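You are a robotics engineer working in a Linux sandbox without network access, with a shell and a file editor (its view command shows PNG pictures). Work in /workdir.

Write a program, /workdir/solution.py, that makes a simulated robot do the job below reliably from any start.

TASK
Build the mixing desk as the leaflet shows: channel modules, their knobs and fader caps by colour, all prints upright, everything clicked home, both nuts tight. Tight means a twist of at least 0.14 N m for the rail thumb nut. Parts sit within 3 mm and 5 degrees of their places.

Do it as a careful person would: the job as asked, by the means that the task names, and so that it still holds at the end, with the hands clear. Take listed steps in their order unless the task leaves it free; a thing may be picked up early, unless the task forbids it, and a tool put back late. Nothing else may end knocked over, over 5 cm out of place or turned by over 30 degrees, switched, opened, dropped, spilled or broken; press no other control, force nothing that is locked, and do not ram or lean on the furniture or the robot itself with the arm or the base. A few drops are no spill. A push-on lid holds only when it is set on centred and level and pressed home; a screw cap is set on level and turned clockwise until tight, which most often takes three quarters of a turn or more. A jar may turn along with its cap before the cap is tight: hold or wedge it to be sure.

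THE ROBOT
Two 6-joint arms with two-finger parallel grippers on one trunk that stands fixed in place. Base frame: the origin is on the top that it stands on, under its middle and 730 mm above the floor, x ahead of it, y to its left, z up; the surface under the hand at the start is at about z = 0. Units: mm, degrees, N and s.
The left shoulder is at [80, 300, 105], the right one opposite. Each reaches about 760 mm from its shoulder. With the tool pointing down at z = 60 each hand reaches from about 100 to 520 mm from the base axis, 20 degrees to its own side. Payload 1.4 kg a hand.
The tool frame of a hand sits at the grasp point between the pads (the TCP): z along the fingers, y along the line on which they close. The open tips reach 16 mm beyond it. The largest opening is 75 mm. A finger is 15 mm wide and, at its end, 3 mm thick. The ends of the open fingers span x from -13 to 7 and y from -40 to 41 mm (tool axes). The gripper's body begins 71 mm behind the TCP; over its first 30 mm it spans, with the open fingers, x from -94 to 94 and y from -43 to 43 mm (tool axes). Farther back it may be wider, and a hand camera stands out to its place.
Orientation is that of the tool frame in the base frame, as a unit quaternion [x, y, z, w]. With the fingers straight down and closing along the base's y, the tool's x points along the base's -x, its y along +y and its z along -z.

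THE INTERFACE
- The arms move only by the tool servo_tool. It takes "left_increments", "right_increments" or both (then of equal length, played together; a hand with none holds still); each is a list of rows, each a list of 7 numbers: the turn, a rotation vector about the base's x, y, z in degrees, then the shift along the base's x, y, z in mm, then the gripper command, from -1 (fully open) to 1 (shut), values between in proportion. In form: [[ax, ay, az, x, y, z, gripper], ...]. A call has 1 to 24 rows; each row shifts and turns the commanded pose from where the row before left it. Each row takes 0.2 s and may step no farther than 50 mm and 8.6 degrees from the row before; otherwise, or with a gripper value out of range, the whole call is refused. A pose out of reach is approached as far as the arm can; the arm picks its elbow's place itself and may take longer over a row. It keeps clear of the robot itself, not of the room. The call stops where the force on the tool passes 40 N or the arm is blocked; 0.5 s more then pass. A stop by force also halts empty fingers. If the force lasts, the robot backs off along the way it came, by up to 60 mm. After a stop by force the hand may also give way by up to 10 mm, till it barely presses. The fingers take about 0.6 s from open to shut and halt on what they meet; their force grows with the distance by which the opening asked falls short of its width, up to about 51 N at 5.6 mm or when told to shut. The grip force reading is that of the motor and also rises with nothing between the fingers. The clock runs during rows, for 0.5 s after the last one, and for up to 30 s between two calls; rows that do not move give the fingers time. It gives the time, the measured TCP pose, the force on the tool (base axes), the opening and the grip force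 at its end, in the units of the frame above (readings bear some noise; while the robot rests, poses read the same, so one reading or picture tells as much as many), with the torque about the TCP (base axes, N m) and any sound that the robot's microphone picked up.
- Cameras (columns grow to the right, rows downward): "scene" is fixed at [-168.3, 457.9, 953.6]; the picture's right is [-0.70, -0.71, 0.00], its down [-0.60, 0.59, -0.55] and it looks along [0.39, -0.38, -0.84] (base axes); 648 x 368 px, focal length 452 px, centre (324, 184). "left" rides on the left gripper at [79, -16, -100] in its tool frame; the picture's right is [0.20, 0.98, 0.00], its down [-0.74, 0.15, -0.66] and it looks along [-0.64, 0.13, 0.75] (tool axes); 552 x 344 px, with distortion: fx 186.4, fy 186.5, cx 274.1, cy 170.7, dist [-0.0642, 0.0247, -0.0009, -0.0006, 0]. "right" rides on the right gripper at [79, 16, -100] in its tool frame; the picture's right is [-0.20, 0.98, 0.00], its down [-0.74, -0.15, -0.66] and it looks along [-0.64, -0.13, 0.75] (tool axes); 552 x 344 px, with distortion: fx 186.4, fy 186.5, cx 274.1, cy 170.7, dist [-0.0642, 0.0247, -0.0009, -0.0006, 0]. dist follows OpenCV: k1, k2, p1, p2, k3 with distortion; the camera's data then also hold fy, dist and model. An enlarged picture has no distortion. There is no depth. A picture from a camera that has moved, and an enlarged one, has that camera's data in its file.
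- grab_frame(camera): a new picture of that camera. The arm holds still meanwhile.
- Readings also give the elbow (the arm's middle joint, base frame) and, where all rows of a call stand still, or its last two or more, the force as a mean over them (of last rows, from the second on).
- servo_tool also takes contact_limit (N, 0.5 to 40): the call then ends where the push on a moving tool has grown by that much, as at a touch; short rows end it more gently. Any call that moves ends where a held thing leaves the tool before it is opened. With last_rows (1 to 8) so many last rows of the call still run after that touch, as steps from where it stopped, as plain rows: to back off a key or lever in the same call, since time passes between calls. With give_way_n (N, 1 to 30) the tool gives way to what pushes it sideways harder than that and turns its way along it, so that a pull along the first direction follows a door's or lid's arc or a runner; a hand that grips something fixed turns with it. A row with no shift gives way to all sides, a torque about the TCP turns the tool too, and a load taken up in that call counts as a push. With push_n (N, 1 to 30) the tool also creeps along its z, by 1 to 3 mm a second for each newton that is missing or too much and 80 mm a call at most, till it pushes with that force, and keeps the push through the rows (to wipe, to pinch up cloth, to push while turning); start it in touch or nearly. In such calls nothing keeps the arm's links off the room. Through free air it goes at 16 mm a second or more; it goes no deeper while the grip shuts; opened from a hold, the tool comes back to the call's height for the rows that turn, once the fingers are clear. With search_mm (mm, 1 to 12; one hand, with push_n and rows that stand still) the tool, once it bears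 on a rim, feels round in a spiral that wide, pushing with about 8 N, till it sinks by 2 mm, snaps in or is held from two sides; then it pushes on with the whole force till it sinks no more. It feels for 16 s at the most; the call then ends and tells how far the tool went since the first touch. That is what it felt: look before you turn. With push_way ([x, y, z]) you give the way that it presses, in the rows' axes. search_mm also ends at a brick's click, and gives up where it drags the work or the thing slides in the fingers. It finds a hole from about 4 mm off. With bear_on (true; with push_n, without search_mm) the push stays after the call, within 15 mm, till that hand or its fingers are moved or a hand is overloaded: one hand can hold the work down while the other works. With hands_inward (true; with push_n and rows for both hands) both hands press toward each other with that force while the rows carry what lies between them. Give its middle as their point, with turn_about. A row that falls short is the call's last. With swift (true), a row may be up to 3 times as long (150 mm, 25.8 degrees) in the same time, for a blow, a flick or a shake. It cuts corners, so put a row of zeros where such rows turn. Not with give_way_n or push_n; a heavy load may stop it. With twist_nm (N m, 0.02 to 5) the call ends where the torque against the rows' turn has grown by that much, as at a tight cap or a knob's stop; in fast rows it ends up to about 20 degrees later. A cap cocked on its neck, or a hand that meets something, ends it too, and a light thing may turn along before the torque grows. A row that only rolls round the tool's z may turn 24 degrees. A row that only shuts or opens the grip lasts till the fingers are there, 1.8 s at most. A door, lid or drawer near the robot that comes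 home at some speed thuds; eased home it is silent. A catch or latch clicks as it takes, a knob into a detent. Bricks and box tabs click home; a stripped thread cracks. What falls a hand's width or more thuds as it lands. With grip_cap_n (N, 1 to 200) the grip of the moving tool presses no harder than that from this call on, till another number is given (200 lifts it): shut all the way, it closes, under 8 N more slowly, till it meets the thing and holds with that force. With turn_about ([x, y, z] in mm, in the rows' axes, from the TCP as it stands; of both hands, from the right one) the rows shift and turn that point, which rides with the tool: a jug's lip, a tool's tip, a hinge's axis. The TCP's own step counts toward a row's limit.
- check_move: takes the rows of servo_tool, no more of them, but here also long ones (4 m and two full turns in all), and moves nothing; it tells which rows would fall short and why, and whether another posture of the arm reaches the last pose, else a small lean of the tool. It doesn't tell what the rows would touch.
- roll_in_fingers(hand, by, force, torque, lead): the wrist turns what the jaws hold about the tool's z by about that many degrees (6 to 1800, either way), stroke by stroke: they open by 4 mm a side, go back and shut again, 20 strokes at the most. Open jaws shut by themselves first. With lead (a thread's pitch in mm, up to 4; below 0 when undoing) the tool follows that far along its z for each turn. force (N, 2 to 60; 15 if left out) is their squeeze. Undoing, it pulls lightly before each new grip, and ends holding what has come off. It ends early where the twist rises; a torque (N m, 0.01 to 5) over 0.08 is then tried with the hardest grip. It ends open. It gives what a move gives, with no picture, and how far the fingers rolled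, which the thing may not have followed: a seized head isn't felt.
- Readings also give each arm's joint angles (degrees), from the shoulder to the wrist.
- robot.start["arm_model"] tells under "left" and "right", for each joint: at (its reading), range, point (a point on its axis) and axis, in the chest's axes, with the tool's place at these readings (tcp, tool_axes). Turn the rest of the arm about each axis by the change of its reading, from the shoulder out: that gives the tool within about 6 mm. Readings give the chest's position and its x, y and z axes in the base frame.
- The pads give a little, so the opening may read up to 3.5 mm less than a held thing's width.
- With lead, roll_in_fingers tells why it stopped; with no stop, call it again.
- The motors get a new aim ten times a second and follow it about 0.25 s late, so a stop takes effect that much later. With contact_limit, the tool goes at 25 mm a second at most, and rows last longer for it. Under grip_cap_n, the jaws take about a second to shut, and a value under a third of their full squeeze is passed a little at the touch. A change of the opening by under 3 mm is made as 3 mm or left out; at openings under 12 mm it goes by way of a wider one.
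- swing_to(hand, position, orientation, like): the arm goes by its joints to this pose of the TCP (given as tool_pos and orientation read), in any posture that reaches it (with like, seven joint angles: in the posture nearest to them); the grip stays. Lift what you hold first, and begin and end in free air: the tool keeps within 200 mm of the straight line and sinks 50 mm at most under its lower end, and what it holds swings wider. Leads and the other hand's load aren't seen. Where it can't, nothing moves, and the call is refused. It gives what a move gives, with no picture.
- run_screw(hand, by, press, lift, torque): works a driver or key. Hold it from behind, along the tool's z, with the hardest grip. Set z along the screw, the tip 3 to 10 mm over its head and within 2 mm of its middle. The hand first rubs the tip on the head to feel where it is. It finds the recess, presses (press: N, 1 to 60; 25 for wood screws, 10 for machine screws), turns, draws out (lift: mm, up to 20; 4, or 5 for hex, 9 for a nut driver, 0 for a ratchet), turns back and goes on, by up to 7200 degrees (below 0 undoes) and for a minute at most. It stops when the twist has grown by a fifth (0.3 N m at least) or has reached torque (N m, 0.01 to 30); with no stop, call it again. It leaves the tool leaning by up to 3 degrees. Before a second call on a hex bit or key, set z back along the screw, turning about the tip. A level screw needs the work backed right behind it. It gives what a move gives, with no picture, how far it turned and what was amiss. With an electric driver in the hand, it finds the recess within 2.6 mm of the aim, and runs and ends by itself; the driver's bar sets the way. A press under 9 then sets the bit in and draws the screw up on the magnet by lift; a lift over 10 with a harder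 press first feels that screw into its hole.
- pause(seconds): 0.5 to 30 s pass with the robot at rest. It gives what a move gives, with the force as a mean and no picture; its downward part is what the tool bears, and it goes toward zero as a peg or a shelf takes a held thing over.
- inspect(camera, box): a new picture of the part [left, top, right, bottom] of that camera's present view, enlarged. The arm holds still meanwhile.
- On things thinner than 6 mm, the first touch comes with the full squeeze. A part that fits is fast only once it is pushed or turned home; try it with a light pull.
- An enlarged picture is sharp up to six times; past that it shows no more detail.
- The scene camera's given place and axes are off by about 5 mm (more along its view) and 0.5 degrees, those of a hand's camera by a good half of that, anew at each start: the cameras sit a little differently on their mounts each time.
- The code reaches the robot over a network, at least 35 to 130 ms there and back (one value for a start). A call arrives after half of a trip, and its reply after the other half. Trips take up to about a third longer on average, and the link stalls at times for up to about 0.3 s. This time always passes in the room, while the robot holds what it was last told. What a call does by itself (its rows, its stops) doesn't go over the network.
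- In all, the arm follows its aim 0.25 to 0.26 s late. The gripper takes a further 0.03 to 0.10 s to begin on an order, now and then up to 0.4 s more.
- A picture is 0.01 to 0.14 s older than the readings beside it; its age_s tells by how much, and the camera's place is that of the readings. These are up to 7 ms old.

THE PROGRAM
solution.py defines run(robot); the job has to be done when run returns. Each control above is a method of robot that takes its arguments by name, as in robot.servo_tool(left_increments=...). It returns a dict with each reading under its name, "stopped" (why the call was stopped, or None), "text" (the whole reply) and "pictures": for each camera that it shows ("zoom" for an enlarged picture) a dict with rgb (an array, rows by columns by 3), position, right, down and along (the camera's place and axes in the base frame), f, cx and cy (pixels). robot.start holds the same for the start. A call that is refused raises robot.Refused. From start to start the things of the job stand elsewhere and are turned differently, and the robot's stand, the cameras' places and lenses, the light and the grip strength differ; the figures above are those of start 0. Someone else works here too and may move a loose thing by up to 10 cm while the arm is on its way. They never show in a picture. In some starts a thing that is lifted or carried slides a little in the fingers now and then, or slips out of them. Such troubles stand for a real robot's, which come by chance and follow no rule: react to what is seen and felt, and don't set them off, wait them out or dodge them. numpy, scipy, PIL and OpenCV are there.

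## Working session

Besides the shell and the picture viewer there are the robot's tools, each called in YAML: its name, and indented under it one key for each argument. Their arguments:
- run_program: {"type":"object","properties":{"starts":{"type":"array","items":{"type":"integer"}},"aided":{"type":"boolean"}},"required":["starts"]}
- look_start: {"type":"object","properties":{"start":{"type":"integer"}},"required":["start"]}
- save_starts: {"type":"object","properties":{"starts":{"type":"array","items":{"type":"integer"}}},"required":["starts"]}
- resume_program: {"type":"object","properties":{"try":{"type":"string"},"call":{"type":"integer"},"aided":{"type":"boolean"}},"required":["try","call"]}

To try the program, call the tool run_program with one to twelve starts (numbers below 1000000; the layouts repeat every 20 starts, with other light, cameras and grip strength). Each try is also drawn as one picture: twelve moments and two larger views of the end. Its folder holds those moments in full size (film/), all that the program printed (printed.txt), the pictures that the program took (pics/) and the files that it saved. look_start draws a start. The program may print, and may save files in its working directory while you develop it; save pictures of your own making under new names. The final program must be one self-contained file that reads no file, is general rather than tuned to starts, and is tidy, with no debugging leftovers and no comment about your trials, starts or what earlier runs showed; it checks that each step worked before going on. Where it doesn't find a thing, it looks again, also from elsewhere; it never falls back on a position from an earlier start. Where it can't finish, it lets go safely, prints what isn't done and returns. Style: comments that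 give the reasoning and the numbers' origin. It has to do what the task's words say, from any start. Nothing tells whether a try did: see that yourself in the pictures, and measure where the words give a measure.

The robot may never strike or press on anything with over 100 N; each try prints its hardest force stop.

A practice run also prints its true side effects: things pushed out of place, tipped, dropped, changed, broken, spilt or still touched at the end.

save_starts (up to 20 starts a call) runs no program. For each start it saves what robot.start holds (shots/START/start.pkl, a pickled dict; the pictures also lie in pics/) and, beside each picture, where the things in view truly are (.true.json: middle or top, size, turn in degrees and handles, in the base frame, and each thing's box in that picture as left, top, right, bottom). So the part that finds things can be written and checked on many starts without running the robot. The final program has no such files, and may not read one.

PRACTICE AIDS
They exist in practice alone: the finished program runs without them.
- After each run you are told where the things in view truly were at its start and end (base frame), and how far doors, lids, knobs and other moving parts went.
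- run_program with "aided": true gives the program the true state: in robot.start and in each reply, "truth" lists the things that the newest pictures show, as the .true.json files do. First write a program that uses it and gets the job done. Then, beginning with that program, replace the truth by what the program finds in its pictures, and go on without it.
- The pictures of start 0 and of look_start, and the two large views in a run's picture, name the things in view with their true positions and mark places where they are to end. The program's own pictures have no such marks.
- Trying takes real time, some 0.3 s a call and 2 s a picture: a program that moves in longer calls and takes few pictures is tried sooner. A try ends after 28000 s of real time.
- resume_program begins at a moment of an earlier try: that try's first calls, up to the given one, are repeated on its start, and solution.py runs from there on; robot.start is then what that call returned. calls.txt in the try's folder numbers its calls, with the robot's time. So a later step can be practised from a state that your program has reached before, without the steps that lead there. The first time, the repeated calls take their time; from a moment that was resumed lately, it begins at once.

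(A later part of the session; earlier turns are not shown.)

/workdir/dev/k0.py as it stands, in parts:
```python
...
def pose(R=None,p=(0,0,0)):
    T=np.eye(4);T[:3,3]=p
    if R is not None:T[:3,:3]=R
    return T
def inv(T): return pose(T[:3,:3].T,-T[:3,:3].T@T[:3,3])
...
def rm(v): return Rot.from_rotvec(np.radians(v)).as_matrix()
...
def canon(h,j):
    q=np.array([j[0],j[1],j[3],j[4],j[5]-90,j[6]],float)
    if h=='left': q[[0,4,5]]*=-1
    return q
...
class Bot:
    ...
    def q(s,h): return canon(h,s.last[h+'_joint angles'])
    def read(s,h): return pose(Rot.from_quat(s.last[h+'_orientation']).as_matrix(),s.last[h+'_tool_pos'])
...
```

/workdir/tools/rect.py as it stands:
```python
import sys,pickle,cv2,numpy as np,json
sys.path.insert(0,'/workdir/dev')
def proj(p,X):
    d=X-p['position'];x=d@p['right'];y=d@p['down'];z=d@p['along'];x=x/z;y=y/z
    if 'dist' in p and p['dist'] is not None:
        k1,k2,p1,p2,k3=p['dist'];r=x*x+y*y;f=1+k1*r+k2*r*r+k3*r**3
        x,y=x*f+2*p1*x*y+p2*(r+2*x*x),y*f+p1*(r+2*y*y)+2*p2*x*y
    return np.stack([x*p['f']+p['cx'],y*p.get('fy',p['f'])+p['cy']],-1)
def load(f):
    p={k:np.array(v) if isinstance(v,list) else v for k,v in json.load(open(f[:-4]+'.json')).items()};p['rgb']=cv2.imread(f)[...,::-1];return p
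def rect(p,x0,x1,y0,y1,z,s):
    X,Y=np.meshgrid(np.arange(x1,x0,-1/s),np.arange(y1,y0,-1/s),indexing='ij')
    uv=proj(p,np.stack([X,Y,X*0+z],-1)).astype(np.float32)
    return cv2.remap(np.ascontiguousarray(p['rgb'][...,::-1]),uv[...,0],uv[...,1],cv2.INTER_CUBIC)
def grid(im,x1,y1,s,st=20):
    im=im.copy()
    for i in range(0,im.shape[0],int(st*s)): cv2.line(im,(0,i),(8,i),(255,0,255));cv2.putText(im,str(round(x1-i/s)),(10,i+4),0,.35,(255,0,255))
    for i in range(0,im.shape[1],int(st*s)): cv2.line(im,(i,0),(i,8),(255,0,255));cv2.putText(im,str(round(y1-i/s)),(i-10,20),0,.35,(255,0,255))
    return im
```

View /workdir/view/a.png

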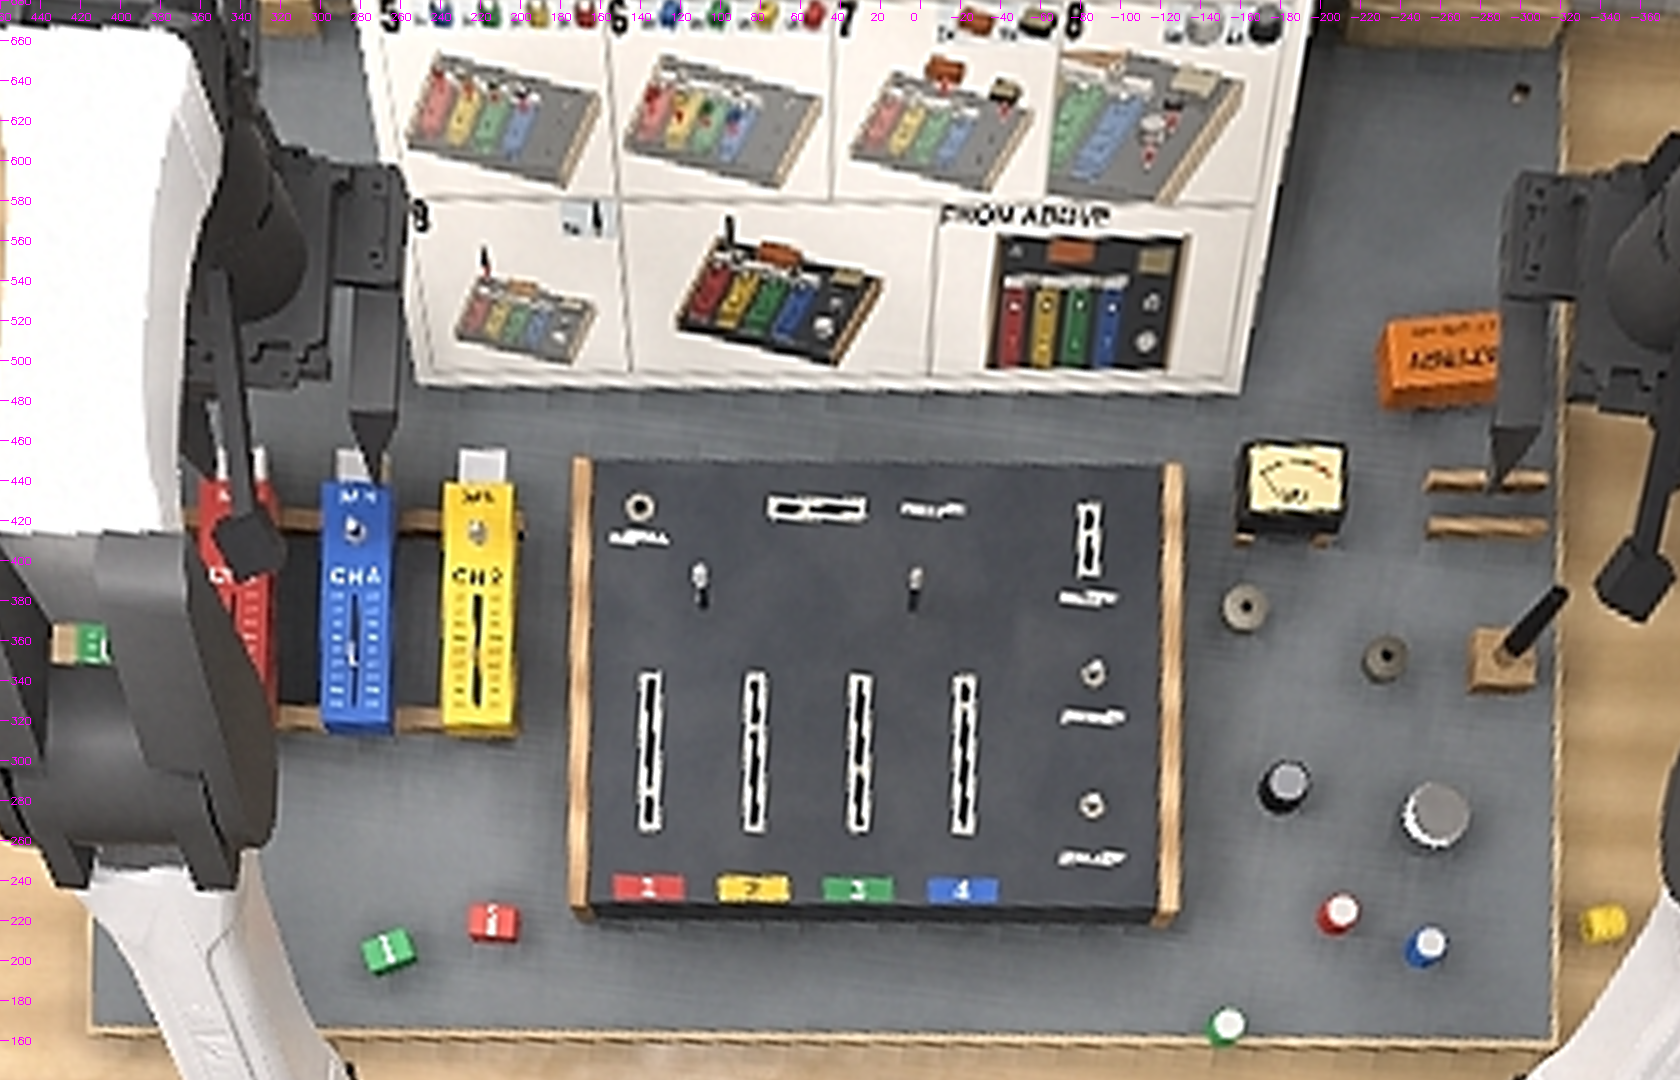

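```bash
cd /workdir; cat > dev/cal0.py <<'E'
import sys;sys.path[:0]=['/workdir/tools','/workdir/dev']
from rect import *
from k0 import *
from scipy.optimize import least_squares
from scipy.ndimage import map_coordinates
np.set_printoptions(suppress=True,linewidth=200,precision=2)
# rects: cx,cy,lx,ly,polarity
def rects(P):
    R=[]
    for i in range(4):
        R.append((-36,113-52*i,P['sl'],P['sw'],1));R.append((-36,113-52*i,P['sl']-P['e'],P['sw']-P['e'],-1))
        R.append((P['tx'],113-52*i+P['ty'],P['tl'],P['tw'],2))
    R+= [(P['bx'],P['by'],P['sw'],P['bl'],1),(P['bx'],P['by'],P['sw']-P['e'],P['bl']-P['e'],-1)]
    R+= [(P['mx'],P['my'],P['ml'],P['sw'],1),(P['mx'],P['my'],P['ml']-P['e'],P['sw']-P['e'],-1)]
    return R
P0=dict(sl=79,sw=11,e=5.5,tx=-104,ty=0,tl=12,tw=35,bx=86,by=30,bl=49,mx=70,my=-106,ml=36)
def samples(P):
    X=[];N=[];pol=[]
    for (cx,cy,lx,ly,s),(_,_,ax,ay,_) in zip(rects(P),rects(P0)):
        for sg in(-1,1):
            for t in np.linspace(-.36,.36,max(1,int(ax/4))) if ax>8 else [0]: X.append([cx+t*lx,cy+sg*ly/2,0]);N.append([0,sg,0]);pol.append(s)
            for t in np.linspace(-.36,.36,max(1,int(ay/4))) if ay>8 else [0]: X.append([cx+sg*lx/2,cy+t*ly,0]);N.append([sg,0,0]);pol.append(s)
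    return np.array(X,float),np.array(N,float),np.array(pol)
def camT(p): 
    R=np.stack([p['right'],p['down'],p['along']],1);u,_,v=np.linalg.svd(R);return pose(u@v,p['position'])
def withT(p,T): q=dict(p);q.update(position=T[:3,3],right=T[:3,0],down=T[:3,1],along=T[:3,2]);return q
def upd(T,x): return pose(rm(x[:3])@T[:3,:3],T[:3,3]+x[3:])
def tmpl(s):
    im=np.zeros((int(240*s),int(300*s)),np.float32)
    for cx,cy,lx,ly,k in rects(P0):
        if k>0: cv2.rectangle(im,(int((150-cy-ly/2)*s),int((120-cx-lx/2)*s)),(int((150-cy+ly/2)*s),int((120-cx+lx/2)*s)),1 if k==1 else .6,-1)
    return im
def feat(p):
    g=p['rgb'].max(2).astype(np.float32);return g
def measure(p,T,P,L):
    X,N,pol=samples(P);q=withT(p,T);g=cv2.GaussianBlur(feat(p),(0,0),.6)
    uv=proj(q,X);t=proj(q,X+np.cross(N,[0,0,1.]))-uv;t/=np.linalg.norm(t,axis=1)[:,None];n=np.stack([-t[:,1],t[:,0]],1)
    n*=np.sign(((proj(q,X+N)-uv)*n).sum(1))[:,None]
    s=np.arange(-L-1,L+1.01,.25);pts=uv[:,None]+n[:,None]*s[None,:,None]
    pr=map_coordinates(g,[pts[...,1]-.5,pts[...,0]-.5],order=1,mode='nearest')
    d=-(pr[:,4:]-pr[:,:-4])*np.sign(pol)[:,None];ss=s[2:-2];k=np.argmax(d*np.exp(-(ss/L/1.5)**2),1);k=np.clip(k,2,len(ss)-3);i=np.arange(len(k))
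    w=np.stack([np.maximum(d[i,k+j],0)**2 for j in range(-2,3)],1);o=(w*np.stack([ss[k+j] for j in range(-2,3)],1)).sum(1)/(w.sum(1)+1e-9)
    good=(d[i,k]>12)&(uv[:,0]>3)&(uv[:,0]<g.shape[1]-3)&(uv[:,1]>3)&(uv[:,1]<g.shape[0]-3)&((X-T[:3,3])@T[:3,2]>20)
    return good,uv+n*o[:,None],n
def fit(p,T,P,Ls=(6,4,3,2,1.5,1.5)):
    X=samples(P)[0]
    for L in Ls:
        good,m,n=measure(p,T,P,L)
        if good.sum()<40:return T,None
        f=lambda x:((proj(withT(p,upd(T,x)),X[good])-m[good])*n[good]).sum(1)
        r=least_squares(f,np.zeros(6),loss='cauchy',f_scale=L/4);T=upd(T,r.x)
    return T,(good,m,n,r.fun)
def coarse(p,T):
    s=.5;best=None;tm=cv2.GaussianBlur(tmpl(s),(0,0),1.5);g=feat(p);hp=np.clip(g-cv2.medianBlur(p['rgb'].max(2),21),0,60)
    for dx in (-3,0,3):
     for dy in (-3,0,3):
      for a in (-4,0,4):
        T1=upd(T,np.r_[dx,dy,a,0,0,0]);q=withT(p,T1);q['rgb']=hp[...,None]
        X,Y=np.meshgrid(np.arange(170,-170,-1/s),np.arange(200,-200,-1/s),indexing='ij');W=np.stack([X,Y,X*0],-1);uv=proj(q,W).astype(np.float32);uv[(W-T1[:3,3])@T1[:3,2]<30]=-9
        im=cv2.GaussianBlur(cv2.remap(hp,uv[...,0],uv[...,1],cv2.INTER_LINEAR),(0,0),1.)
        c=cv2.matchTemplate(im,tm,cv2.TM_CCOEFF_NORMED);_,v,_,l=cv2.minMaxLoc(c)
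        if best is None or v>best[0]: best=(v,upd(T1,np.r_[0,0,0,-(50-l[1]/s),-(50-l[0]/s),0]))
    return best
if __name__=='__main__':
  out={}
  for run in sys.argv[1:]:
    log=pickle.load(open(f'/workdir/runs/{run}/log.pkl','rb'));D=pose(None,[340,22,40]);res=[]
    for e in log:
        p=e['pic'];T0=inv(D)@camT(p);v,T=coarse(p,T0);T,m=fit(p,T,P0)
        if m is None: print('fail');continue
        inl=(abs(m[3])<.6).sum()
        res.append(dict(h=e['cam'],q=canon(e['cam'],e['last'][e['cam']+'_joint angles']),T=T,T0=T0,inl=inl,n=m[0].sum(),p=p,rms=np.median(abs(m[3]))))
    print(run,[(int(r['inl']),int(r['n'])) for r in res])
    out[run]=res
  pickle.dump(out,open('/workdir/dev/cal0.pkl','wb'))
E
time python3 dev/cal0.py 005_start11 005_start31
```

```text
005_start11 [(347, 450), (243, 295), (351, 416), (187, 224), (355, 430), (308, 405), (323, 431), (380, 481), (340, 437), (321, 430), (338, 421), (321, 450), (289, 409), (376, 437), (359, 423), (298, 455), (129, 153), (237, 297), (350, 432), (346, 448), (319, 452), (343, 435), (351, 435), (281, 428), (352, 426), (341, 423), (358, 488), (388, 463), (206, 272), (240, 427), (365, 462), (331, 468), (360, 434), (221, 309), (335, 452), (309, 445), (148, 332), (285, 386), (264, 374), (370, 447), (330, 457), (296, 445), (322, 461), (324, 442), (275, 423), (366, 457), (305, 405), (274, 427), (309, 370), (352, 437), (358, 421), (294, 387), (300, 424), (372, 442), (336, 397), (336, 433), (247, 391), (316, 416), (358, 436), (333, 448), (256, 377), (363, 458), (326, 445), (361, 439), (326, 446), (327, 400), (361, 420), (257, 416), (191, 359), (373, 465), (322, 464), (401, 469)]
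005_start31 [(390, 484), (282, 333), (388, 457), (198, 241), (372, 449), (339, 427), (360, 465), (377, 492), (387, 461), (326, 443), (401, 468), (365, 478), (321, 432), (426, 486), (395, 454), (330, 476), (149, 178), (263, 295), (407, 478), (378, 475), (348, 462), (374, 466), (394, 468), (319, 449), (408, 456), (373, 454), (321, 486), (413, 487), (272, 314), (255, 429), (385, 482), (348, 490), (390, 467), (231, 297), (331, 460), (317, 454), (302, 405), (286, 386), (230, 369), (402, 481), (321, 460), (280, 441), (295, 471), (314, 432), (263, 428), (382, 481), (293, 400), (281, 432), (319, 380), (378, 472), (366, 424), (296, 385), (314, 420), (396, 479), (353, 411), (356, 476), (269, 395), (304, 408), (392, 468), (303, 446), (281, 390), (380, 473), (221, 387), (366, 446), (326, 428), (343, 409), (398, 465), (252, 412), (327, 425), (396, 481), (309, 461), (407, 484)]
real	0m26.807s
user	0m24.182s
sys	0m2.725s
```

```bash
cd /workdir; cat > dev/cal1.py <<'E'
from cal0 import *
import cal0
out=pickle.load(open('/workdir/dev/cal0.pkl','rb'));R=[r for v in out.values() for r in v]
P=dict(P0);keys=list(P)
from scipy.sparse import lil_matrix
for it in range(3):
    M=[]
    for r in R:
        r['T'],m=fit(r['p'],r['T'],P,(2,1.5));M.append(m)
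    # Schur: linear solve for P with poses eliminated
    H=np.zeros((len(keys),)*2);g=np.zeros(len(keys));X=samples(P)[0];dX=[samples({**P,k:P[k]+.01})[0] for k in keys]
    for r,(good,m,n,res) in zip(R,M):
        f=lambda x,X:((proj(withT(r['p'],upd(r['T'],x)),X[good])-m[good])*n[good]).sum(1)
        r0=f(np.zeros(6),X);A=np.stack([(f(np.eye(6)[i]*.01,X)-r0)/.01 for i in range(6)],1);B=np.stack([(f(np.zeros(6),x)-r0)/.01 for x in dX],1)
        w=1/np.sqrt(1+(r0/.3)**2);A*=w[:,None];B*=w[:,None];r0=r0*w
        B2=B-A@np.linalg.lstsq(A,B,rcond=None)[0];H+=B2.T@B2;g+=B2.T@r0
    d=-np.linalg.solve(H,g)
    for k,v in zip(keys,d):P[k]+=v
    print({k:round(float(v),2) for k,v in P.items()},np.median([np.median(abs(m[3])) for m in M]))
for r in R: r['T'],m=fit(r['p'],r['T'],P,(1.5,1.5));r['rms']=np.median(abs(m[3]))
pickle.dump(out,open('/workdir/dev/cal1.pkl','wb'))
st=np.stack([rect(withT(r['p'],r['T']),-125,125,-165,165,0,4) for r in R if r['T'][2,3]<260][:60])
cv2.imwrite('/workdir/view/a.png',grid(np.median(st,0).astype(np.uint8),125,165,4,10))
for r in out['005_start11'][::6]: print(r['h'],r['q'],(r['T'][:3,3]-r['T0'][:3,3]),rv(r['T'][:3,:3]@r['T0'][:3,:3].T),round(r['rms'],2))
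E
cd dev; time python3 cal1.py
```

```text
{'sl': 78.53, 'sw': 10.69, 'e': 6.65, 'tx': -103.77, 'ty': 0.0, 'tl': 11.67, 'tw': 34.65, 'bx': 85.44, 'by': 30.53, 'bl': 48.62, 'mx': 70.57, 'my': -104.92, 'ml': 36.08} 0.295678716625643
{'sl': 78.29, 'sw': 10.54, 'e': 6.94, 'tx': -103.65, 'ty': -0.01, 'tl': 11.5, 'tw': 34.48, 'bx': 85.15, 'by': 30.76, 'bl': 48.38, 'mx': 70.77, 'my': -104.41, 'ml': 36.14} 0.23318316711585607
{'sl': 78.14, 'sw': 10.47, 'e': 7.0, 'tx': -103.6, 'ty': -0.01, 'tl': 11.41, 'tw': 34.41, 'bx': 85.02, 'by': 30.86, 'bl': 48.25, 'mx': 70.87, 'my': -104.18, 'ml': 36.19} 0.20085036953435906
right [ 46.1 -14.5 109.9  70.1   2.  -72.9] [-5.28  4.38 -6.26] [ 4.29 -2.05 -1.34] 0.29
right [ 66.8 -11.  105.   66.1  19.1 -24.2] [-6.52  9.01 -8.15] [ 4.54 -0.07 -0.65] 0.27
right [58.1  6.  80.4 68.  16.2 81.8] [-3.87 11.66  3.69] [ 4.57 -1.6  -0.79] 0.03
right [ 37.9 -18.6  98.6  66.9  -4.  -26.3] [-2.76  8.99 -5.48] [ 3.89 -2.65 -0.53] 0.25
right [ 33.9 -13.8 104.8  69.2  -9.4   4.1] [-1.49  9.85 -5.8 ] [ 3.53 -3.01 -1.5 ] 0.27
right [ 34.6  10.6  84.   70.  -23.7 -46.8] [ 0.16  5.51 -7.25] [ 3.47 -2.77 -1.05] 0.22
left [-41.2   2.2  94.8  69.5  24.8  26.1] [ 62.83 -17.77  41.57] [ 9.83 11.36 -4.97] 0.58
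left [-53.1   9.   84.8  56.    6.8 -51.5] [  6.43   1.95 -14.24] [ 1.25 -1.   -2.89] 0.19
left [ -59.3    8.7   81.1   73.5   -9.1 -104.9] [  2.44  -4.34 -14.26] [ 1.25  0.01 -3.29] 0.18
left [-23.8 -21.2 111.8  74.3  11.8  27.2] [ 10.01   2.54 -10.31] [ 0.45 -0.59 -2.73] 0.28
left [-68.3   1.7  85.6  68.  -11.1 -12.1] [ 10.12   2.95 -12.88] [ 2.04 -0.38 -3.02] 0.07
left [-55.1 -15.2 108.1  73.2 -21.3  49.3] [13.88 -1.41 -6.57] [ 2.04  0.79 -2.5 ] 0.22
real	0m25.276s
user	0m24.706s
sys	0m2.454s
```

View /workdir/view/a.png

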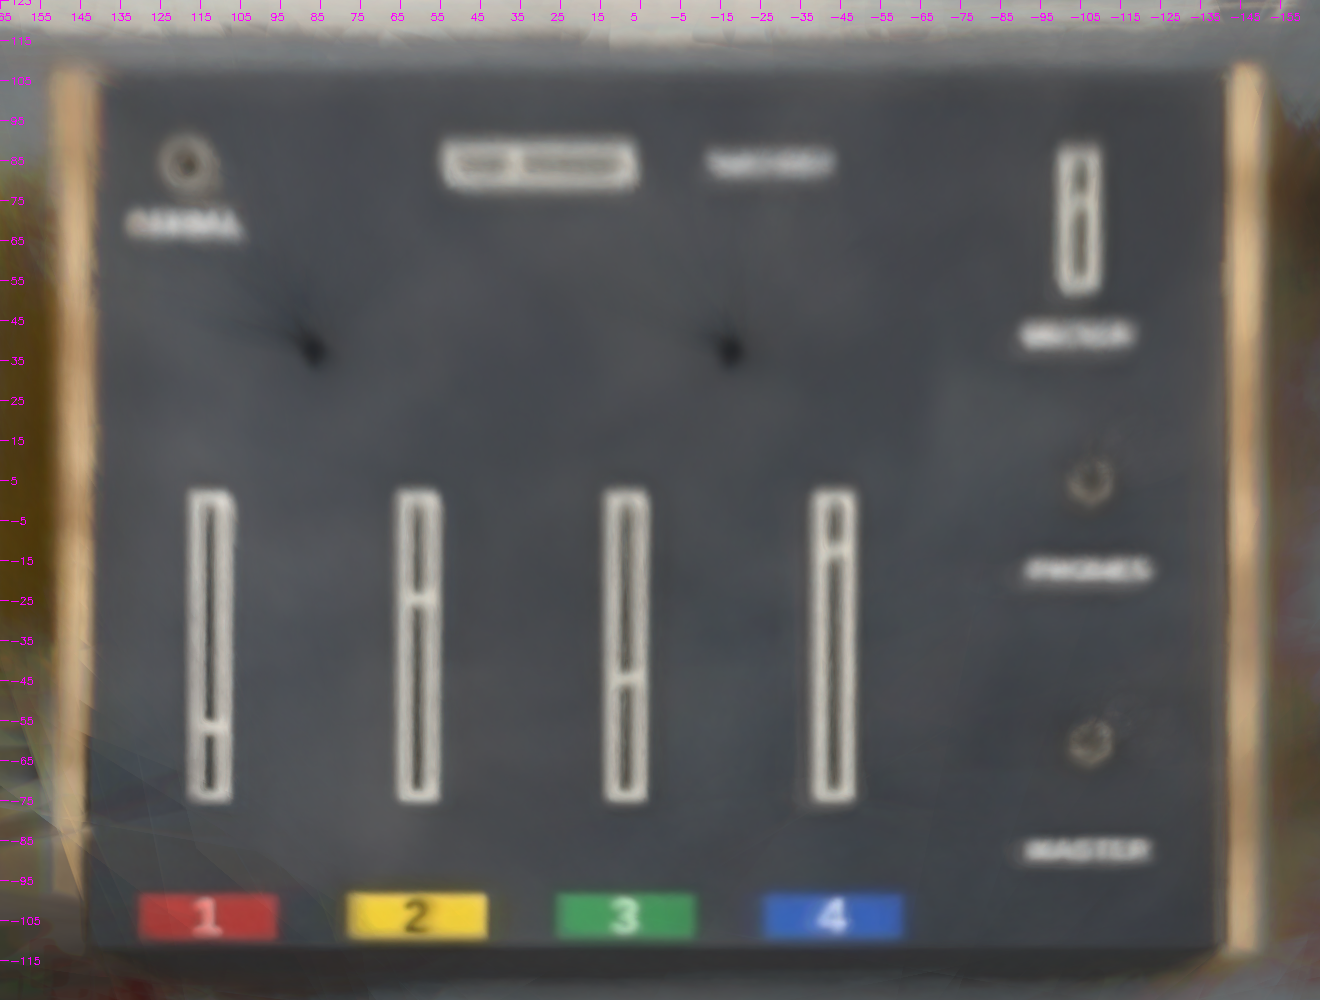

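```bash
cd /workdir/dev; python3 - <<'E'
s=open('cal0.py').read()
a=s.index("    d=-(pr[:,4:]");b=s.index("    good=(d")
s=s[:a]+'''    d=-(pr[:,4:]-pr[:,:-4])*np.sign(pol)[:,None];d=gaussian_filter1d(d,1.5,axis=1);ss=s[2:-2];i=np.arange(len(d))
    pk=np.zeros_like(d);pk[:,1:-1]=np.where((d[:,1:-1]>=d[:,:-2])&(d[:,1:-1]>d[:,2:]),d[:,1:-1],0)
    k=np.clip(np.argmax(pk*np.exp(-(ss/L/1.5)**2),1),1,len(ss)-2);o=ss[k]+.25*np.clip(.5*(d[i,k-1]-d[i,k+1])/(d[i,k-1]-2*d[i,k]+d[i,k+1]-1e-9),-1,1);d=pk
'''+s[b:]
s=s.replace("import map_coordinates","import map_coordinates,gaussian_filter1d").replace("pts[...,1]-.5,pts[...,0]-.5],order=1","pts[...,1]-OFF,pts[...,0]-OFF],order=3").replace("# rects:","OFF=.5\n# rects:")
s=s.replace("P0=dict(sl=79,sw=11,e=5.5,tx=-104,ty=0,tl=12,tw=35,bx=86,by=30,bl=49,mx=70,my=-106,ml=36)","P0=dict(sl=78,sw=10.4,e=6.8,tx=-103.6,ty=0,tl=11.4,tw=34.4,bx=85,by=31,bl=48.2,mx=71,my=-104,ml=36.2)")
open('cal0.py','w').write(s)
E
python3 cal0.py 005_start11 005_start31 >/dev/null; python3 cal1.py
cat > cal2.py <<'E'
from cal0 import *
out=pickle.load(open('/workdir/dev/cal1.pkl','rb'))
def mount(h):
    s=SIDE[h];r=np.array([.203*s,.979,0]);a=np.array([-.643,.134*s,.754]);a/=np.linalg.norm(a);r-=a*(r@a);r/=np.linalg.norm(r)
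    return pose(np.stack([r,np.cross(a,r),a],1),[79,-16.4*s,-100.4])
def grav(q):
    # gravity moment arms about j2,j3,j4,j5,j6 for a mass at the hand
    R=Ry(q[1]);p3=R@[0,0,264];R=R@Ry(q[2]);p4=p3+R@[-60,0,245];R=R@Ry(q[3]);p5=p4+R@[0,0,74];a5=R[:,0];R=R@Rx(q[4])@Rz(q[5]);c=p5+R@[15,0,70]
    g=np.array([0,0,-1.])
    return np.array([0,(c[0]+.8*p4[0]+p3[0])/1000,(c[0]-p3[0]+.8*(p4[0]-p3[0]))/500,(c[0]-p4[0])/150,np.cross(c-p5,g)@a5/70,np.cross(c-p5,g)@R[:,2]/15])
def model(h,q,x,use):
    qq=q+x[:6]+x[12:18]*grav(q)*use[0]+use[1]*x[18:24]*np.tanh(grav(q)*20)+use[2]*x[24:30]*(q-[0,0,90,70,0,0])/100
    return pose(rm(x[30:33]*use[3]))@fk(h,qq)@mount(h)@pose(rm(x[6:9]),x[9:12])
if __name__=='__main__':
 for run,R in out.items():
  R=[r for r in R if r['inl']>280]
  for use in ((0,0,0,0),(1,0,0,0),(1,1,0,0),(1,0,1,0),(1,1,1,1)):
    def f(x):
        o=[];D=pose(Rz(x[-1]),x[-4:-1]+[340,22,40])
        for r in R:
            k=0 if r['h']=='left' else 33
            M=model(r['h'],r['q'],x[k:k+33],use);T=D@r['T'];c=(inv(T)@D)[:3,3];c=np.r_[c,1]
            o.append(np.r_[rv(M[:3,:3]@T[:3,:3].T)*3,(M@c-T@c)[:3]])
        return np.r_[np.ravel(o),x*.03]
    s=least_squares(f,np.zeros(70),loss='soft_l1',f_scale=.5,max_nfev=15);e=s.fun[:-70].reshape(-1,6)/[3,3,3,1,1,1]
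    print(run,use,len(R),'med',np.median(abs(e),0),'rms',np.sqrt((e**2).mean(0)),'desk',s.x[-4:])
    for k in(0,33):print('   ',s.x[k:k+6],s.x[k+6:k+12],*[s.x[k+12+6*i:k+18+6*i][:6 if i<3 else 3] for i in range(4) if use[i]])
E
time python3 cal2.py
```

```text
{'sl': 77.99, 'sw': 10.37, 'e': 6.94, 'tx': -103.59, 'ty': -0.01, 'tl': 11.38, 'tw': 34.37, 'bx': 84.92, 'by': 30.99, 'bl': 48.2, 'mx': 71.0, 'my': -103.95, 'ml': 36.31} 0.15060500962726753
{'sl': 77.98, 'sw': 10.36, 'e': 6.96, 'tx': -103.59, 'ty': -0.01, 'tl': 11.38, 'tw': 34.36, 'bx': 84.88, 'by': 30.99, 'bl': 48.18, 'mx': 71.01, 'my': -103.94, 'ml': 36.35} 0.1387457432853852
{'sl': 77.97, 'sw': 10.35, 'e': 6.96, 'tx': -103.59, 'ty': -0.01, 'tl': 11.38, 'tw': 34.36, 'bx': 84.87, 'by': 30.98, 'bl': 48.18, 'mx': 71.01, 'my': -103.93, 'ml': 36.36} 0.13797410346626693
right [ 46.1 -14.5 109.9  70.1   2.  -72.9] [-5.06  5.03 -5.87] [ 4.16 -2.04 -1.3 ] 0.29
right [ 66.8 -11.  105.   66.1  19.1 -24.2] [-6.24  9.21 -8.39] [ 4.53 -0.07 -0.61] 0.28
right [58.1  6.  80.4 68.  16.2 81.8] [-3.51 11.9   3.76] [ 4.53 -1.55 -0.82] 0.08
right [ 37.9 -18.6  98.6  66.9  -4.  -26.3] [-2.54  9.39 -5.55] [ 3.84 -2.66 -0.5 ] 0.25
right [ 33.9 -13.8 104.8  69.2  -9.4   4.1] [-1.09 10.07 -6.63] [ 3.59 -3.02 -1.46] 0.29
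right [ 34.6  10.6  84.   70.  -23.7 -46.8] [ 0.46  5.78 -7.07] [ 3.4  -2.76 -0.97] 0.17
left [-41.2   2.2  94.8  69.5  24.8  26.1] [ 43.33 -15.01  38.16] [ 9.18  6.78 -4.18] 0.42
left [-53.1   9.   84.8  56.    6.8 -51.5] [  6.74   1.77 -14.34] [ 1.3  -0.95 -2.87] 0.11
left [ -59.3    8.7   81.1   73.5   -9.1 -104.9] [  2.95  -4.34 -14.36] [ 1.25  0.07 -3.23] 0.15
left [-23.8 -21.2 111.8  74.3  11.8  27.2] [ 10.79   2.16 -10.04] [ 0.49 -0.39 -2.74] 0.28
left [-68.3   1.7  85.6  68.  -11.1 -12.1] [ 10.64   2.75 -12.34] [ 2.08 -0.22 -3.02] 0.13
left [-55.1 -15.2 108.1  73.2 -21.3  49.3] [13.91 -1.69 -6.29] [ 2.1   0.85 -2.44] 0.17
005_start11 (0, 0, 0, 0) 61 med [0.17 0.15 0.11 0.53 0.52 0.61] rms [0.26 0.24 0.19 0.71 0.9  0.92] desk [-0.97 11.05  8.7   1.95]
    [ 2.24  0.72  0.11 -0.14  0.67  1.84] [ 0.11 -0.82  1.22  0.46 -1.46 -4.27]
    [ 1.21  0.53 -0.73 -4.19 -1.26  1.09] [-0.15  0.32 -0.28  0.64  2.3  -3.81]
005_start11 (1, 0, 0, 0) 61 med [0.13 0.13 0.13 0.41 0.53 0.55] rms [0.23 0.24 0.19 0.67 0.91 0.84] desk [-0.83 10.66  8.9   1.91]
    [ 2.23  0.71 -1.24  0.13  0.67  1.85] [ 0.14 -0.83  1.25  0.45 -2.41 -3.43] [0.   0.13 0.98 0.26 0.14 0.11]
    [ 1.22  0.36 -3.64 -3.69 -1.21  1.06] [-0.12  0.28 -0.22  0.59  1.44 -2.85] [-0.    0.29  2.7  -0.49  0.25  0.1 ]
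005_start11 (1, 1, 0, 0) 61 med [0.11 0.16 0.14 0.48 0.56 0.56] rms [0.23 0.25 0.18 0.74 0.96 0.93] desk [-0.05  6.67  3.17  1.49]
    [ 1.84  0.88 -0.24 -0.72  0.6   1.94] [ 0.16 -0.85  1.17  0.5  -3.85 -1.28] [ 0.   -0.22  0.61  0.9   0.14  0.25] [ 0.    0.38 -0.24 -0.11  0.01 -0.05]
    [ 0.77 -0.3  -0.07 -5.04 -1.24  0.99] [-0.14  0.25 -0.13  0.46  0.15 -2.49] [-0.    0.83  0.83  0.22  0.62 -0.16] [ 0.   -0.3  -0.07  0.24 -0.02  0.09]
005_start11 (1, 0, 1, 0) 61 med [0.12 0.13 0.13 0.43 0.48 0.46] rms [0.22 0.21 0.19 0.72 0.82 0.82] desk [ 0.23 10.69  7.52  1.87]
    [ 2.18  1.49 -2.74 -0.64  0.65  1.98] [ 0.37 -0.82  1.25  0.52 -1.89 -4.37] [-0.   -1.43  3.06  0.61  1.32 -0.35] [-0.27  1.29 -0.78  1.04  2.01 -0.37]
    [ 1.31  0.44 -3.04 -3.83 -1.21  1.  ] [-0.2   0.3  -0.17  0.56  1.09 -2.47] [-0.    0.32  2.24 -0.71 -0.24  0.01] [-0.4  -0.69 -0.6  -0.84 -0.99 -0.07]
005_start11 (1, 1, 1, 1) 61 med [0.07 0.07 0.07 0.35 0.37 0.22] rms [0.1  0.13 0.12 0.55 0.6  0.36] desk [-6.63  1.78 11.32  0.33]
    [ 1.88  0.18  0.84 -0.33  1.12  2.1 ] [ 0.34 -0.7   0.49  0.82 -1.43 -3.61] [-0.    1.94 -1.11  0.37  0.2  -0.27] [ 0.   -0.51  0.84  0.08  0.01  0.05] [ 0.05 -2.09 -0.01 -0.34 -0.56 -0.2 ] [ 0.38 -1.15 -1.28]
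    [ 1.88 -0.22 -0.04 -4.18 -1.61  1.1 ] [-0.15  0.24  0.14  0.51  2.33 -3.31] [ 0.    1.09 -0.33 -0.39 -0.37 -0.08] [-0.   -0.12 -0.04  0.17  0.01  0.07] [-0.05 -1.3  -0.26 -0.97 -0.81  0.01] [-0.52 -0.56 -2.2 ]
005_start31 (0, 0, 0, 0) 65 med [0.17 0.1  0.1  0.47 0.47 0.65] rms [0.22 0.2  0.18 0.65 0.78 0.89] desk [-0.68 11.23  8.6   2.02]
    [ 2.22  0.72 -0.03 -0.03  0.58  2.13] [-0.23 -0.38  0.76  0.66  2.07 -3.71]
    [ 1.27  0.48 -0.79 -4.2  -1.24 -0.16] [ 0.12 -0.34  0.46 -0.55 -0.48 -3.94]
005_start31 (1, 0, 0, 0) 65 med [0.13 0.1  0.11 0.4  0.42 0.49] rms [0.2  0.2  0.17 0.62 0.76 0.83] desk [-0.99 10.53  7.87  1.94]
    [ 2.12  0.64 -1.03  0.01  0.57  2.08] [-0.2  -0.41  0.78  0.63  1.12 -2.89] [-0.    0.18  0.91  0.3   0.17  0.14]
    [ 1.28  0.01 -2.6  -4.08 -1.18 -0.06] [ 0.16 -0.35  0.45 -0.51 -1.08 -3.37] [ 0.    0.57  2.05 -0.21  0.19  0.18]
005_start31 (1, 1, 0, 0) 65 med [0.13 0.12 0.11 0.44 0.41 0.59] rms [0.2  0.19 0.17 0.65 0.78 0.89] desk [-0.34  8.88  4.31  1.77]
    [ 1.98  0.22 -0.21 -0.45  0.52  2.21] [-0.2  -0.39  0.67  0.76 -0.19 -1.48] [0.   0.01 0.51 0.81 0.31 0.56] [-0.    0.67 -0.21 -0.07  0.01 -0.15]
    [ 1.08 -0.2  -0.2  -5.05 -1.18 -0.11] [ 0.16 -0.35  0.49 -0.57 -1.17 -3.52] [-0.    0.8   0.9   0.17  0.22  0.08] [ 0.   -0.19 -0.2   0.08  0.01  0.03]
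005_start31 (1, 0, 1, 0) 65 med [0.12 0.12 0.12 0.44 0.37 0.55] rms [0.2  0.2  0.18 0.65 0.74 0.87] desk [0.18 6.74 3.22 1.54]
    [ 1.45  1.13 -0.95 -1.13  0.54  2.24] [-0.08 -0.37  0.72  0.77  0.41 -2.35] [ 0.    0.21  1.19  1.05  0.89 -0.34] [-0.75 -0.87 -0.42  0.92  0.97 -0.39]
    [ 0.73 -0.56  0.18 -5.14 -1.16 -0.14] [ 0.12 -0.33  0.53 -0.6  -1.39 -3.5 ] [0.   0.56 0.82 0.22 0.06 0.26] [ 0.23  0.31 -0.3  -0.29 -0.36  0.05]
005_start31 (1, 1, 1, 1) 65 med [0.05 0.05 0.07 0.28 0.4  0.25] rms [0.09 0.09 0.11 0.55 0.55 0.34] desk [-1.29  0.52  4.05  0.24]
    [ 2.93  0.34  0.71 -1.43  1.05  2.42] [ 0.05 -0.25  0.08  1.07  0.75 -1.92] [0.   0.24 0.26 1.09 0.66 0.1 ] [-0.    0.27  0.71  0.09  0.03 -0.02] [ 0.28  0.52  0.29  0.96  0.01 -0.05] [ 0.1  -1.3  -2.32]
    [ 0.93  0.17 -0.01 -4.95 -1.47 -0.12] [ 0.23 -0.37  0.74 -0.64 -1.6  -2.5 ] [0.   0.22 0.63 0.38 0.11 0.3 ] [ 0.    0.19 -0.01 -0.06  0.02 -0.01] [ 0.06  0.46 -0.21 -0.2  -0.6   0.07] [ 0.08 -0.82 -1.44]
real	3m4.702s
user	3m17.805s
sys	0m0.112s
```

```bash
cd /workdir/dev; cat > cal3.py <<'E'
from cal0 import *
import cal0
out=pickle.load(open('/workdir/dev/cal1.pkl','rb'))
P={'sl': 78, 'sw': 10.35, 'e': 6.96, 'tx': -103.6, 'ty': 0, 'tl': 11.4, 'tw': 34.4, 'bx': 84.87, 'by': 31, 'bl': 48.2, 'mx': 71, 'my': -103.93, 'ml': 36.36}
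X=samples(P)[0]
for run,RR in out.items():
  for h in SIDE:
    R=[r for r in RR if r['h']==h and r['inl']>280];x=np.zeros(5)
    def mod(p,x):
        q=dict(p);q['f']=p['f']+x[0];q['fy']=p['fy']+x[1];q['cx']=p['cx']+x[2];q['cy']=p['cy']+x[3];q['dist']=p['dist']+np.r_[x[4]/100,0,0,0,0];return q
    for it in range(2):
        H=np.zeros((5,5));g=np.zeros(5);rs=[]
        for r in R:
            r['T'],(good,m,n,res)=fit(mod(r['p'],x),r['T'],P,(1.5,));rs.append(np.median(abs(res)))
            f=lambda y,x:((proj(withT(mod(r['p'],x),upd(r['T'],y)),X[good])-m[good])*n[good]).sum(1)
            r0=f(np.zeros(6),x);A=np.stack([(f(np.eye(6)[i]*.01,x)-r0)/.01 for i in range(6)],1);B=np.stack([(f(np.zeros(6),x+np.eye(5)[i]*.01)-r0)/.01 for i in range(5)],1)
            w=1/np.sqrt(1+(r0/.3)**2);A*=w[:,None];B*=w[:,None];r0=r0*w
            B2=B-A@np.linalg.lstsq(A,B,rcond=None)[0];H+=B2.T@B2;g+=B2.T@r0
        x-=np.linalg.solve(H,g)
    print(run,h,x,np.sqrt(np.diag(np.linalg.inv(H)))*.2,np.median(rs))
E
time python3 cal3.py
cat > cal4.py <<'E'
from cal2 import *
def chain(h,q):
    F=[];T=pose(None,[60,300*SIDE[h],64]);F.append(T)
    T=T@pose(Rz(q[0]))@pose(None,[20,0,41]);F.append(T)
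    T=T@pose(Ry(q[1]))@pose(None,[0,0,264]);F.append(T)
    T=T@pose(Ry(q[2]))@pose(None,[-60,0,245]);F.append(T)
    T=T@pose(Ry(q[3]))@pose(None,[0,0,74]);F.append(T)
    T=T@pose(Rx(q[4]));F.append(T);T=T@pose(Rz(q[5]))@pose(None,[44,0,166.3]);F.append(T@mount(h));return F
def mod2(h,q,x):
    g=grav(q);qq=q+x[:6]+x[18:24]*g+x[24:30]*np.tanh(g*20)+x[30:36]*(q-[0,0,90,70,0,0])/100
    F=chain(h,qq);T=F[-1]@pose(rm(x[6:9]),x[9:12]);B=F[0]
    return B@pose(rm(x[12:15]),x[15:18])@inv(B)@T
for run,RR in out.items():
  for h in SIDE:
    R=[r for r in RR if r['h']==h and r['inl']>280];D=pose(None,[340,22,40])
    for name,idx in (('base',[]),('grav',range(19,24)),('lash',range(25,30)),('scale',range(30,36))):
        I=[1,2,3,4,5]+list(range(6,18))+list(idx)
        def f(y):
            x=np.zeros(36);x[I]=y;o=[]
            for r in R:
                M=mod2(h,r['q'],x);T=D@r['T'];c=np.r_[(inv(T)@D)[:3,3],1]
                o.append(np.r_[rv(M[:3,:3]@T[:3,:3].T)*3,(M@c-T@c)[:3]])
            return np.r_[np.ravel(o),y*.03]
        s=least_squares(f,np.zeros(len(I)),loss='soft_l1',f_scale=.5,max_nfev=8);e=s.fun[:-len(I)].reshape(-1,6)/[3,3,3,1,1,1];y=s.x
        print(run[-2:],h[0],name,'rms',np.sqrt((e**2).mean(0)),'off',y[:5],'mnt',y[5:11],'base',y[11:17],y[17:])
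E
time python3 cal4.py
```

```text
005_start11 left [0.46 0.37 0.01 0.4  0.06] [0.12 0.16 0.07 0.25 0.03] 0.13504836477551269
005_start11 right [ 0.02 -0.19 -0.07 -0.04  0.09] [0.15 0.19 0.09 0.27 0.04] 0.2068767436161935
005_start31 left [ 0.53  0.66 -0.2   0.24  0.07] [0.12 0.15 0.07 0.24 0.03] 0.12659734019305668
005_start31 right [ 0.6   0.43  0.06  0.39 -0.01] [0.14 0.17 0.08 0.27 0.04] 0.13076278854427692
11 l base rms [0.15 0.11 0.17 0.96 1.22 1.16] off [ 1.16  0.78 -1.29  0.86  2.51] mnt [ 0.34 -0.75  0.57  0.97 -2.37 -1.79] base [ 0.4  -0.54  0.69  5.7  -0.58 -1.4 ] []
11 l grav rms [0.11 0.1  0.11 0.45 0.6  0.35] off [ 0.78  0.94 -0.72  1.09  2.07] mnt [ 0.4  -0.69  0.49  0.89 -2.91 -2.54] base [ 0.17 -1.31  0.2  13.34 -1.62 -4.7 ] [ 0.27 -0.02  0.76  0.86 -0.  ]
11 l lash rms [0.17 0.12 0.2  1.03 1.51 1.53] off [ 0.82  0.38 -1.64  0.81  2.82] mnt [ 0.42 -0.7   0.51  1.05 -1.77 -0.68] base [ 0.32 -0.47  0.91  2.98 -0.06 -0.74] [ 0.47  0.38  0.21 -0.02 -0.  ]
11 l scale rms [0.22 0.15 0.17 0.75 1.3  0.56] off [ 1.26  0.48 -1.28  1.09  2.63] mnt [ 0.32 -0.73  0.54  1.06 -2.73 -1.88] base [ 0.67 -0.58  0.7   4.97  0.38 -1.54] [-0.29 -1.55 -0.43 -0.94  0.02 -0.26]
11 r base rms [0.16 0.21 0.18 1.98 1.3  1.16] off [-0.86  1.14 -5.08 -2.16  0.95] mnt [-0.22 -0.13  0.33  0.08 -0.93 -3.25] base [-1.13 -0.66 -0.56 -2.63 -1.7  -1.81] []
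11 r grav rms [0.4  1.35 0.2  2.04 1.63 1.25] off [-0.05 -0.44 -2.75 -1.45  0.94] mnt [-0.04 -0.2   0.96  0.01 -0.49 -0.16] base [-0.39 -0.07  0.07 -0.24  0.09 -0.5 ] [ 0.3  -0.26 -0.36  0.71  0.04]
11 r lash rms [0.48 0.96 0.27 2.1  1.82 1.74] off [-0.04 -0.08 -1.76 -1.21  1.02] mnt [-0.07 -0.2   0.84  0.09 -0.41 -0.1 ] base [-0.28 -0.25  0.28 -0.27  0.11 -0.39] [-0.04 -0.08 -1.57  0.35 -0.02]
11 r scale rms [0.18 0.5  0.3  0.89 0.85 1.02] off [-0.71  2.1  -5.16 -1.91  1.48] mnt [-0.22  0.42 -0.25  0.78 -1.25 -1.02] base [-0.2  -1.43 -0.94 -2.38 -0.55 -2.04] [ 0.74  1.73 -0.07 -1.06 -1.91  0.37]
31 l base rms [0.15 0.1  0.16 0.88 1.15 1.02] off [ 1.05  0.7  -1.12  0.83  2.83] mnt [-0.08 -0.27  0.06  1.24  0.87 -1.42] base [ 0.45 -0.54  0.59  6.53 -0.54 -1.42] []
31 l grav rms [0.27 0.17 0.17 0.68 1.49 0.74] off [ 1.66 -0.13 -1.35  0.87  3.26] mnt [-0.01 -0.28  0.02  1.43 -0.13 -0.11] base [ 0.48 -0.43  1.    2.64 -0.03 -0.38] [-0.66  0.35  1.02 -0.   -0.01]
31 l lash rms [0.21 0.14 0.27 1.35 1.55 1.87] off [ 0.65  0.   -1.11  0.45  2.73] mnt [-0.13 -0.45  0.58  0.92 -0.03  0.24] base [ 0.32  0.21  0.87  1.04  0.1  -0.28] [ 0.58  0.    0.15 -0.04  0.03]
31 l scale rms [0.24 0.16 0.18 0.88 1.5  0.8 ] off [ 1.52 -0.03 -1.02  0.93  3.22] mnt [-0.09 -0.22  0.    1.44  0.03 -0.4 ] base [ 0.53 -0.43  0.76  2.66  0.44 -0.65] [-0.35 -1.18 -0.03 -0.78 -0.1  -0.21]
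31 r base rms [0.15 0.43 0.17 0.74 0.7  0.93] off [ 0.02  0.8  -5.15 -1.35  0.24] mnt [-0.05 -0.38  0.85 -0.57 -0.49 -5.13] base [-0.43 -0.13 -0.17 -5.3  -2.52 -2.15] []
31 r grav rms [0.42 0.17 0.19 0.92 1.38 1.11] off [-0.84  0.66 -4.78 -1.65  0.52] mnt [ 0.45 -0.54  0.63 -0.27 -1.48 -0.93] base [-0.12 -1.35 -0.06 -0.95 -0.5  -1.34] [ 0.95  0.94 -0.06  1.32  0.02]
31 r lash rms [0.58 0.3  0.19 1.94 2.1  1.88] off [-0.33  0.69 -2.9  -1.58  0.64] mnt [ 0.44 -0.59  0.55 -0.16 -1.05 -0.64] base [-0.36 -1.03  0.04 -0.66 -0.31 -0.9 ] [-0.33  0.69 -1.81  0.36  0.06]
31 r scale rms [0.68 1.08 0.18 1.42 1.29 1.59] off [-0.16  0.03 -3.48 -1.36  0.66] mnt [ 0.5  -0.49  0.6  -0.11 -0.81 -0.37] base [-0.26 -0.27 -0.24 -0.37 -0.14 -0.8 ] [ 0.7   0.42  0.1  -0.44 -1.01  0.28]
real	0m5.377s
user	0m5.206s
sys	0m0.352s

real	0m22.099s
user	0m22.206s
sys	0m0.092s
```

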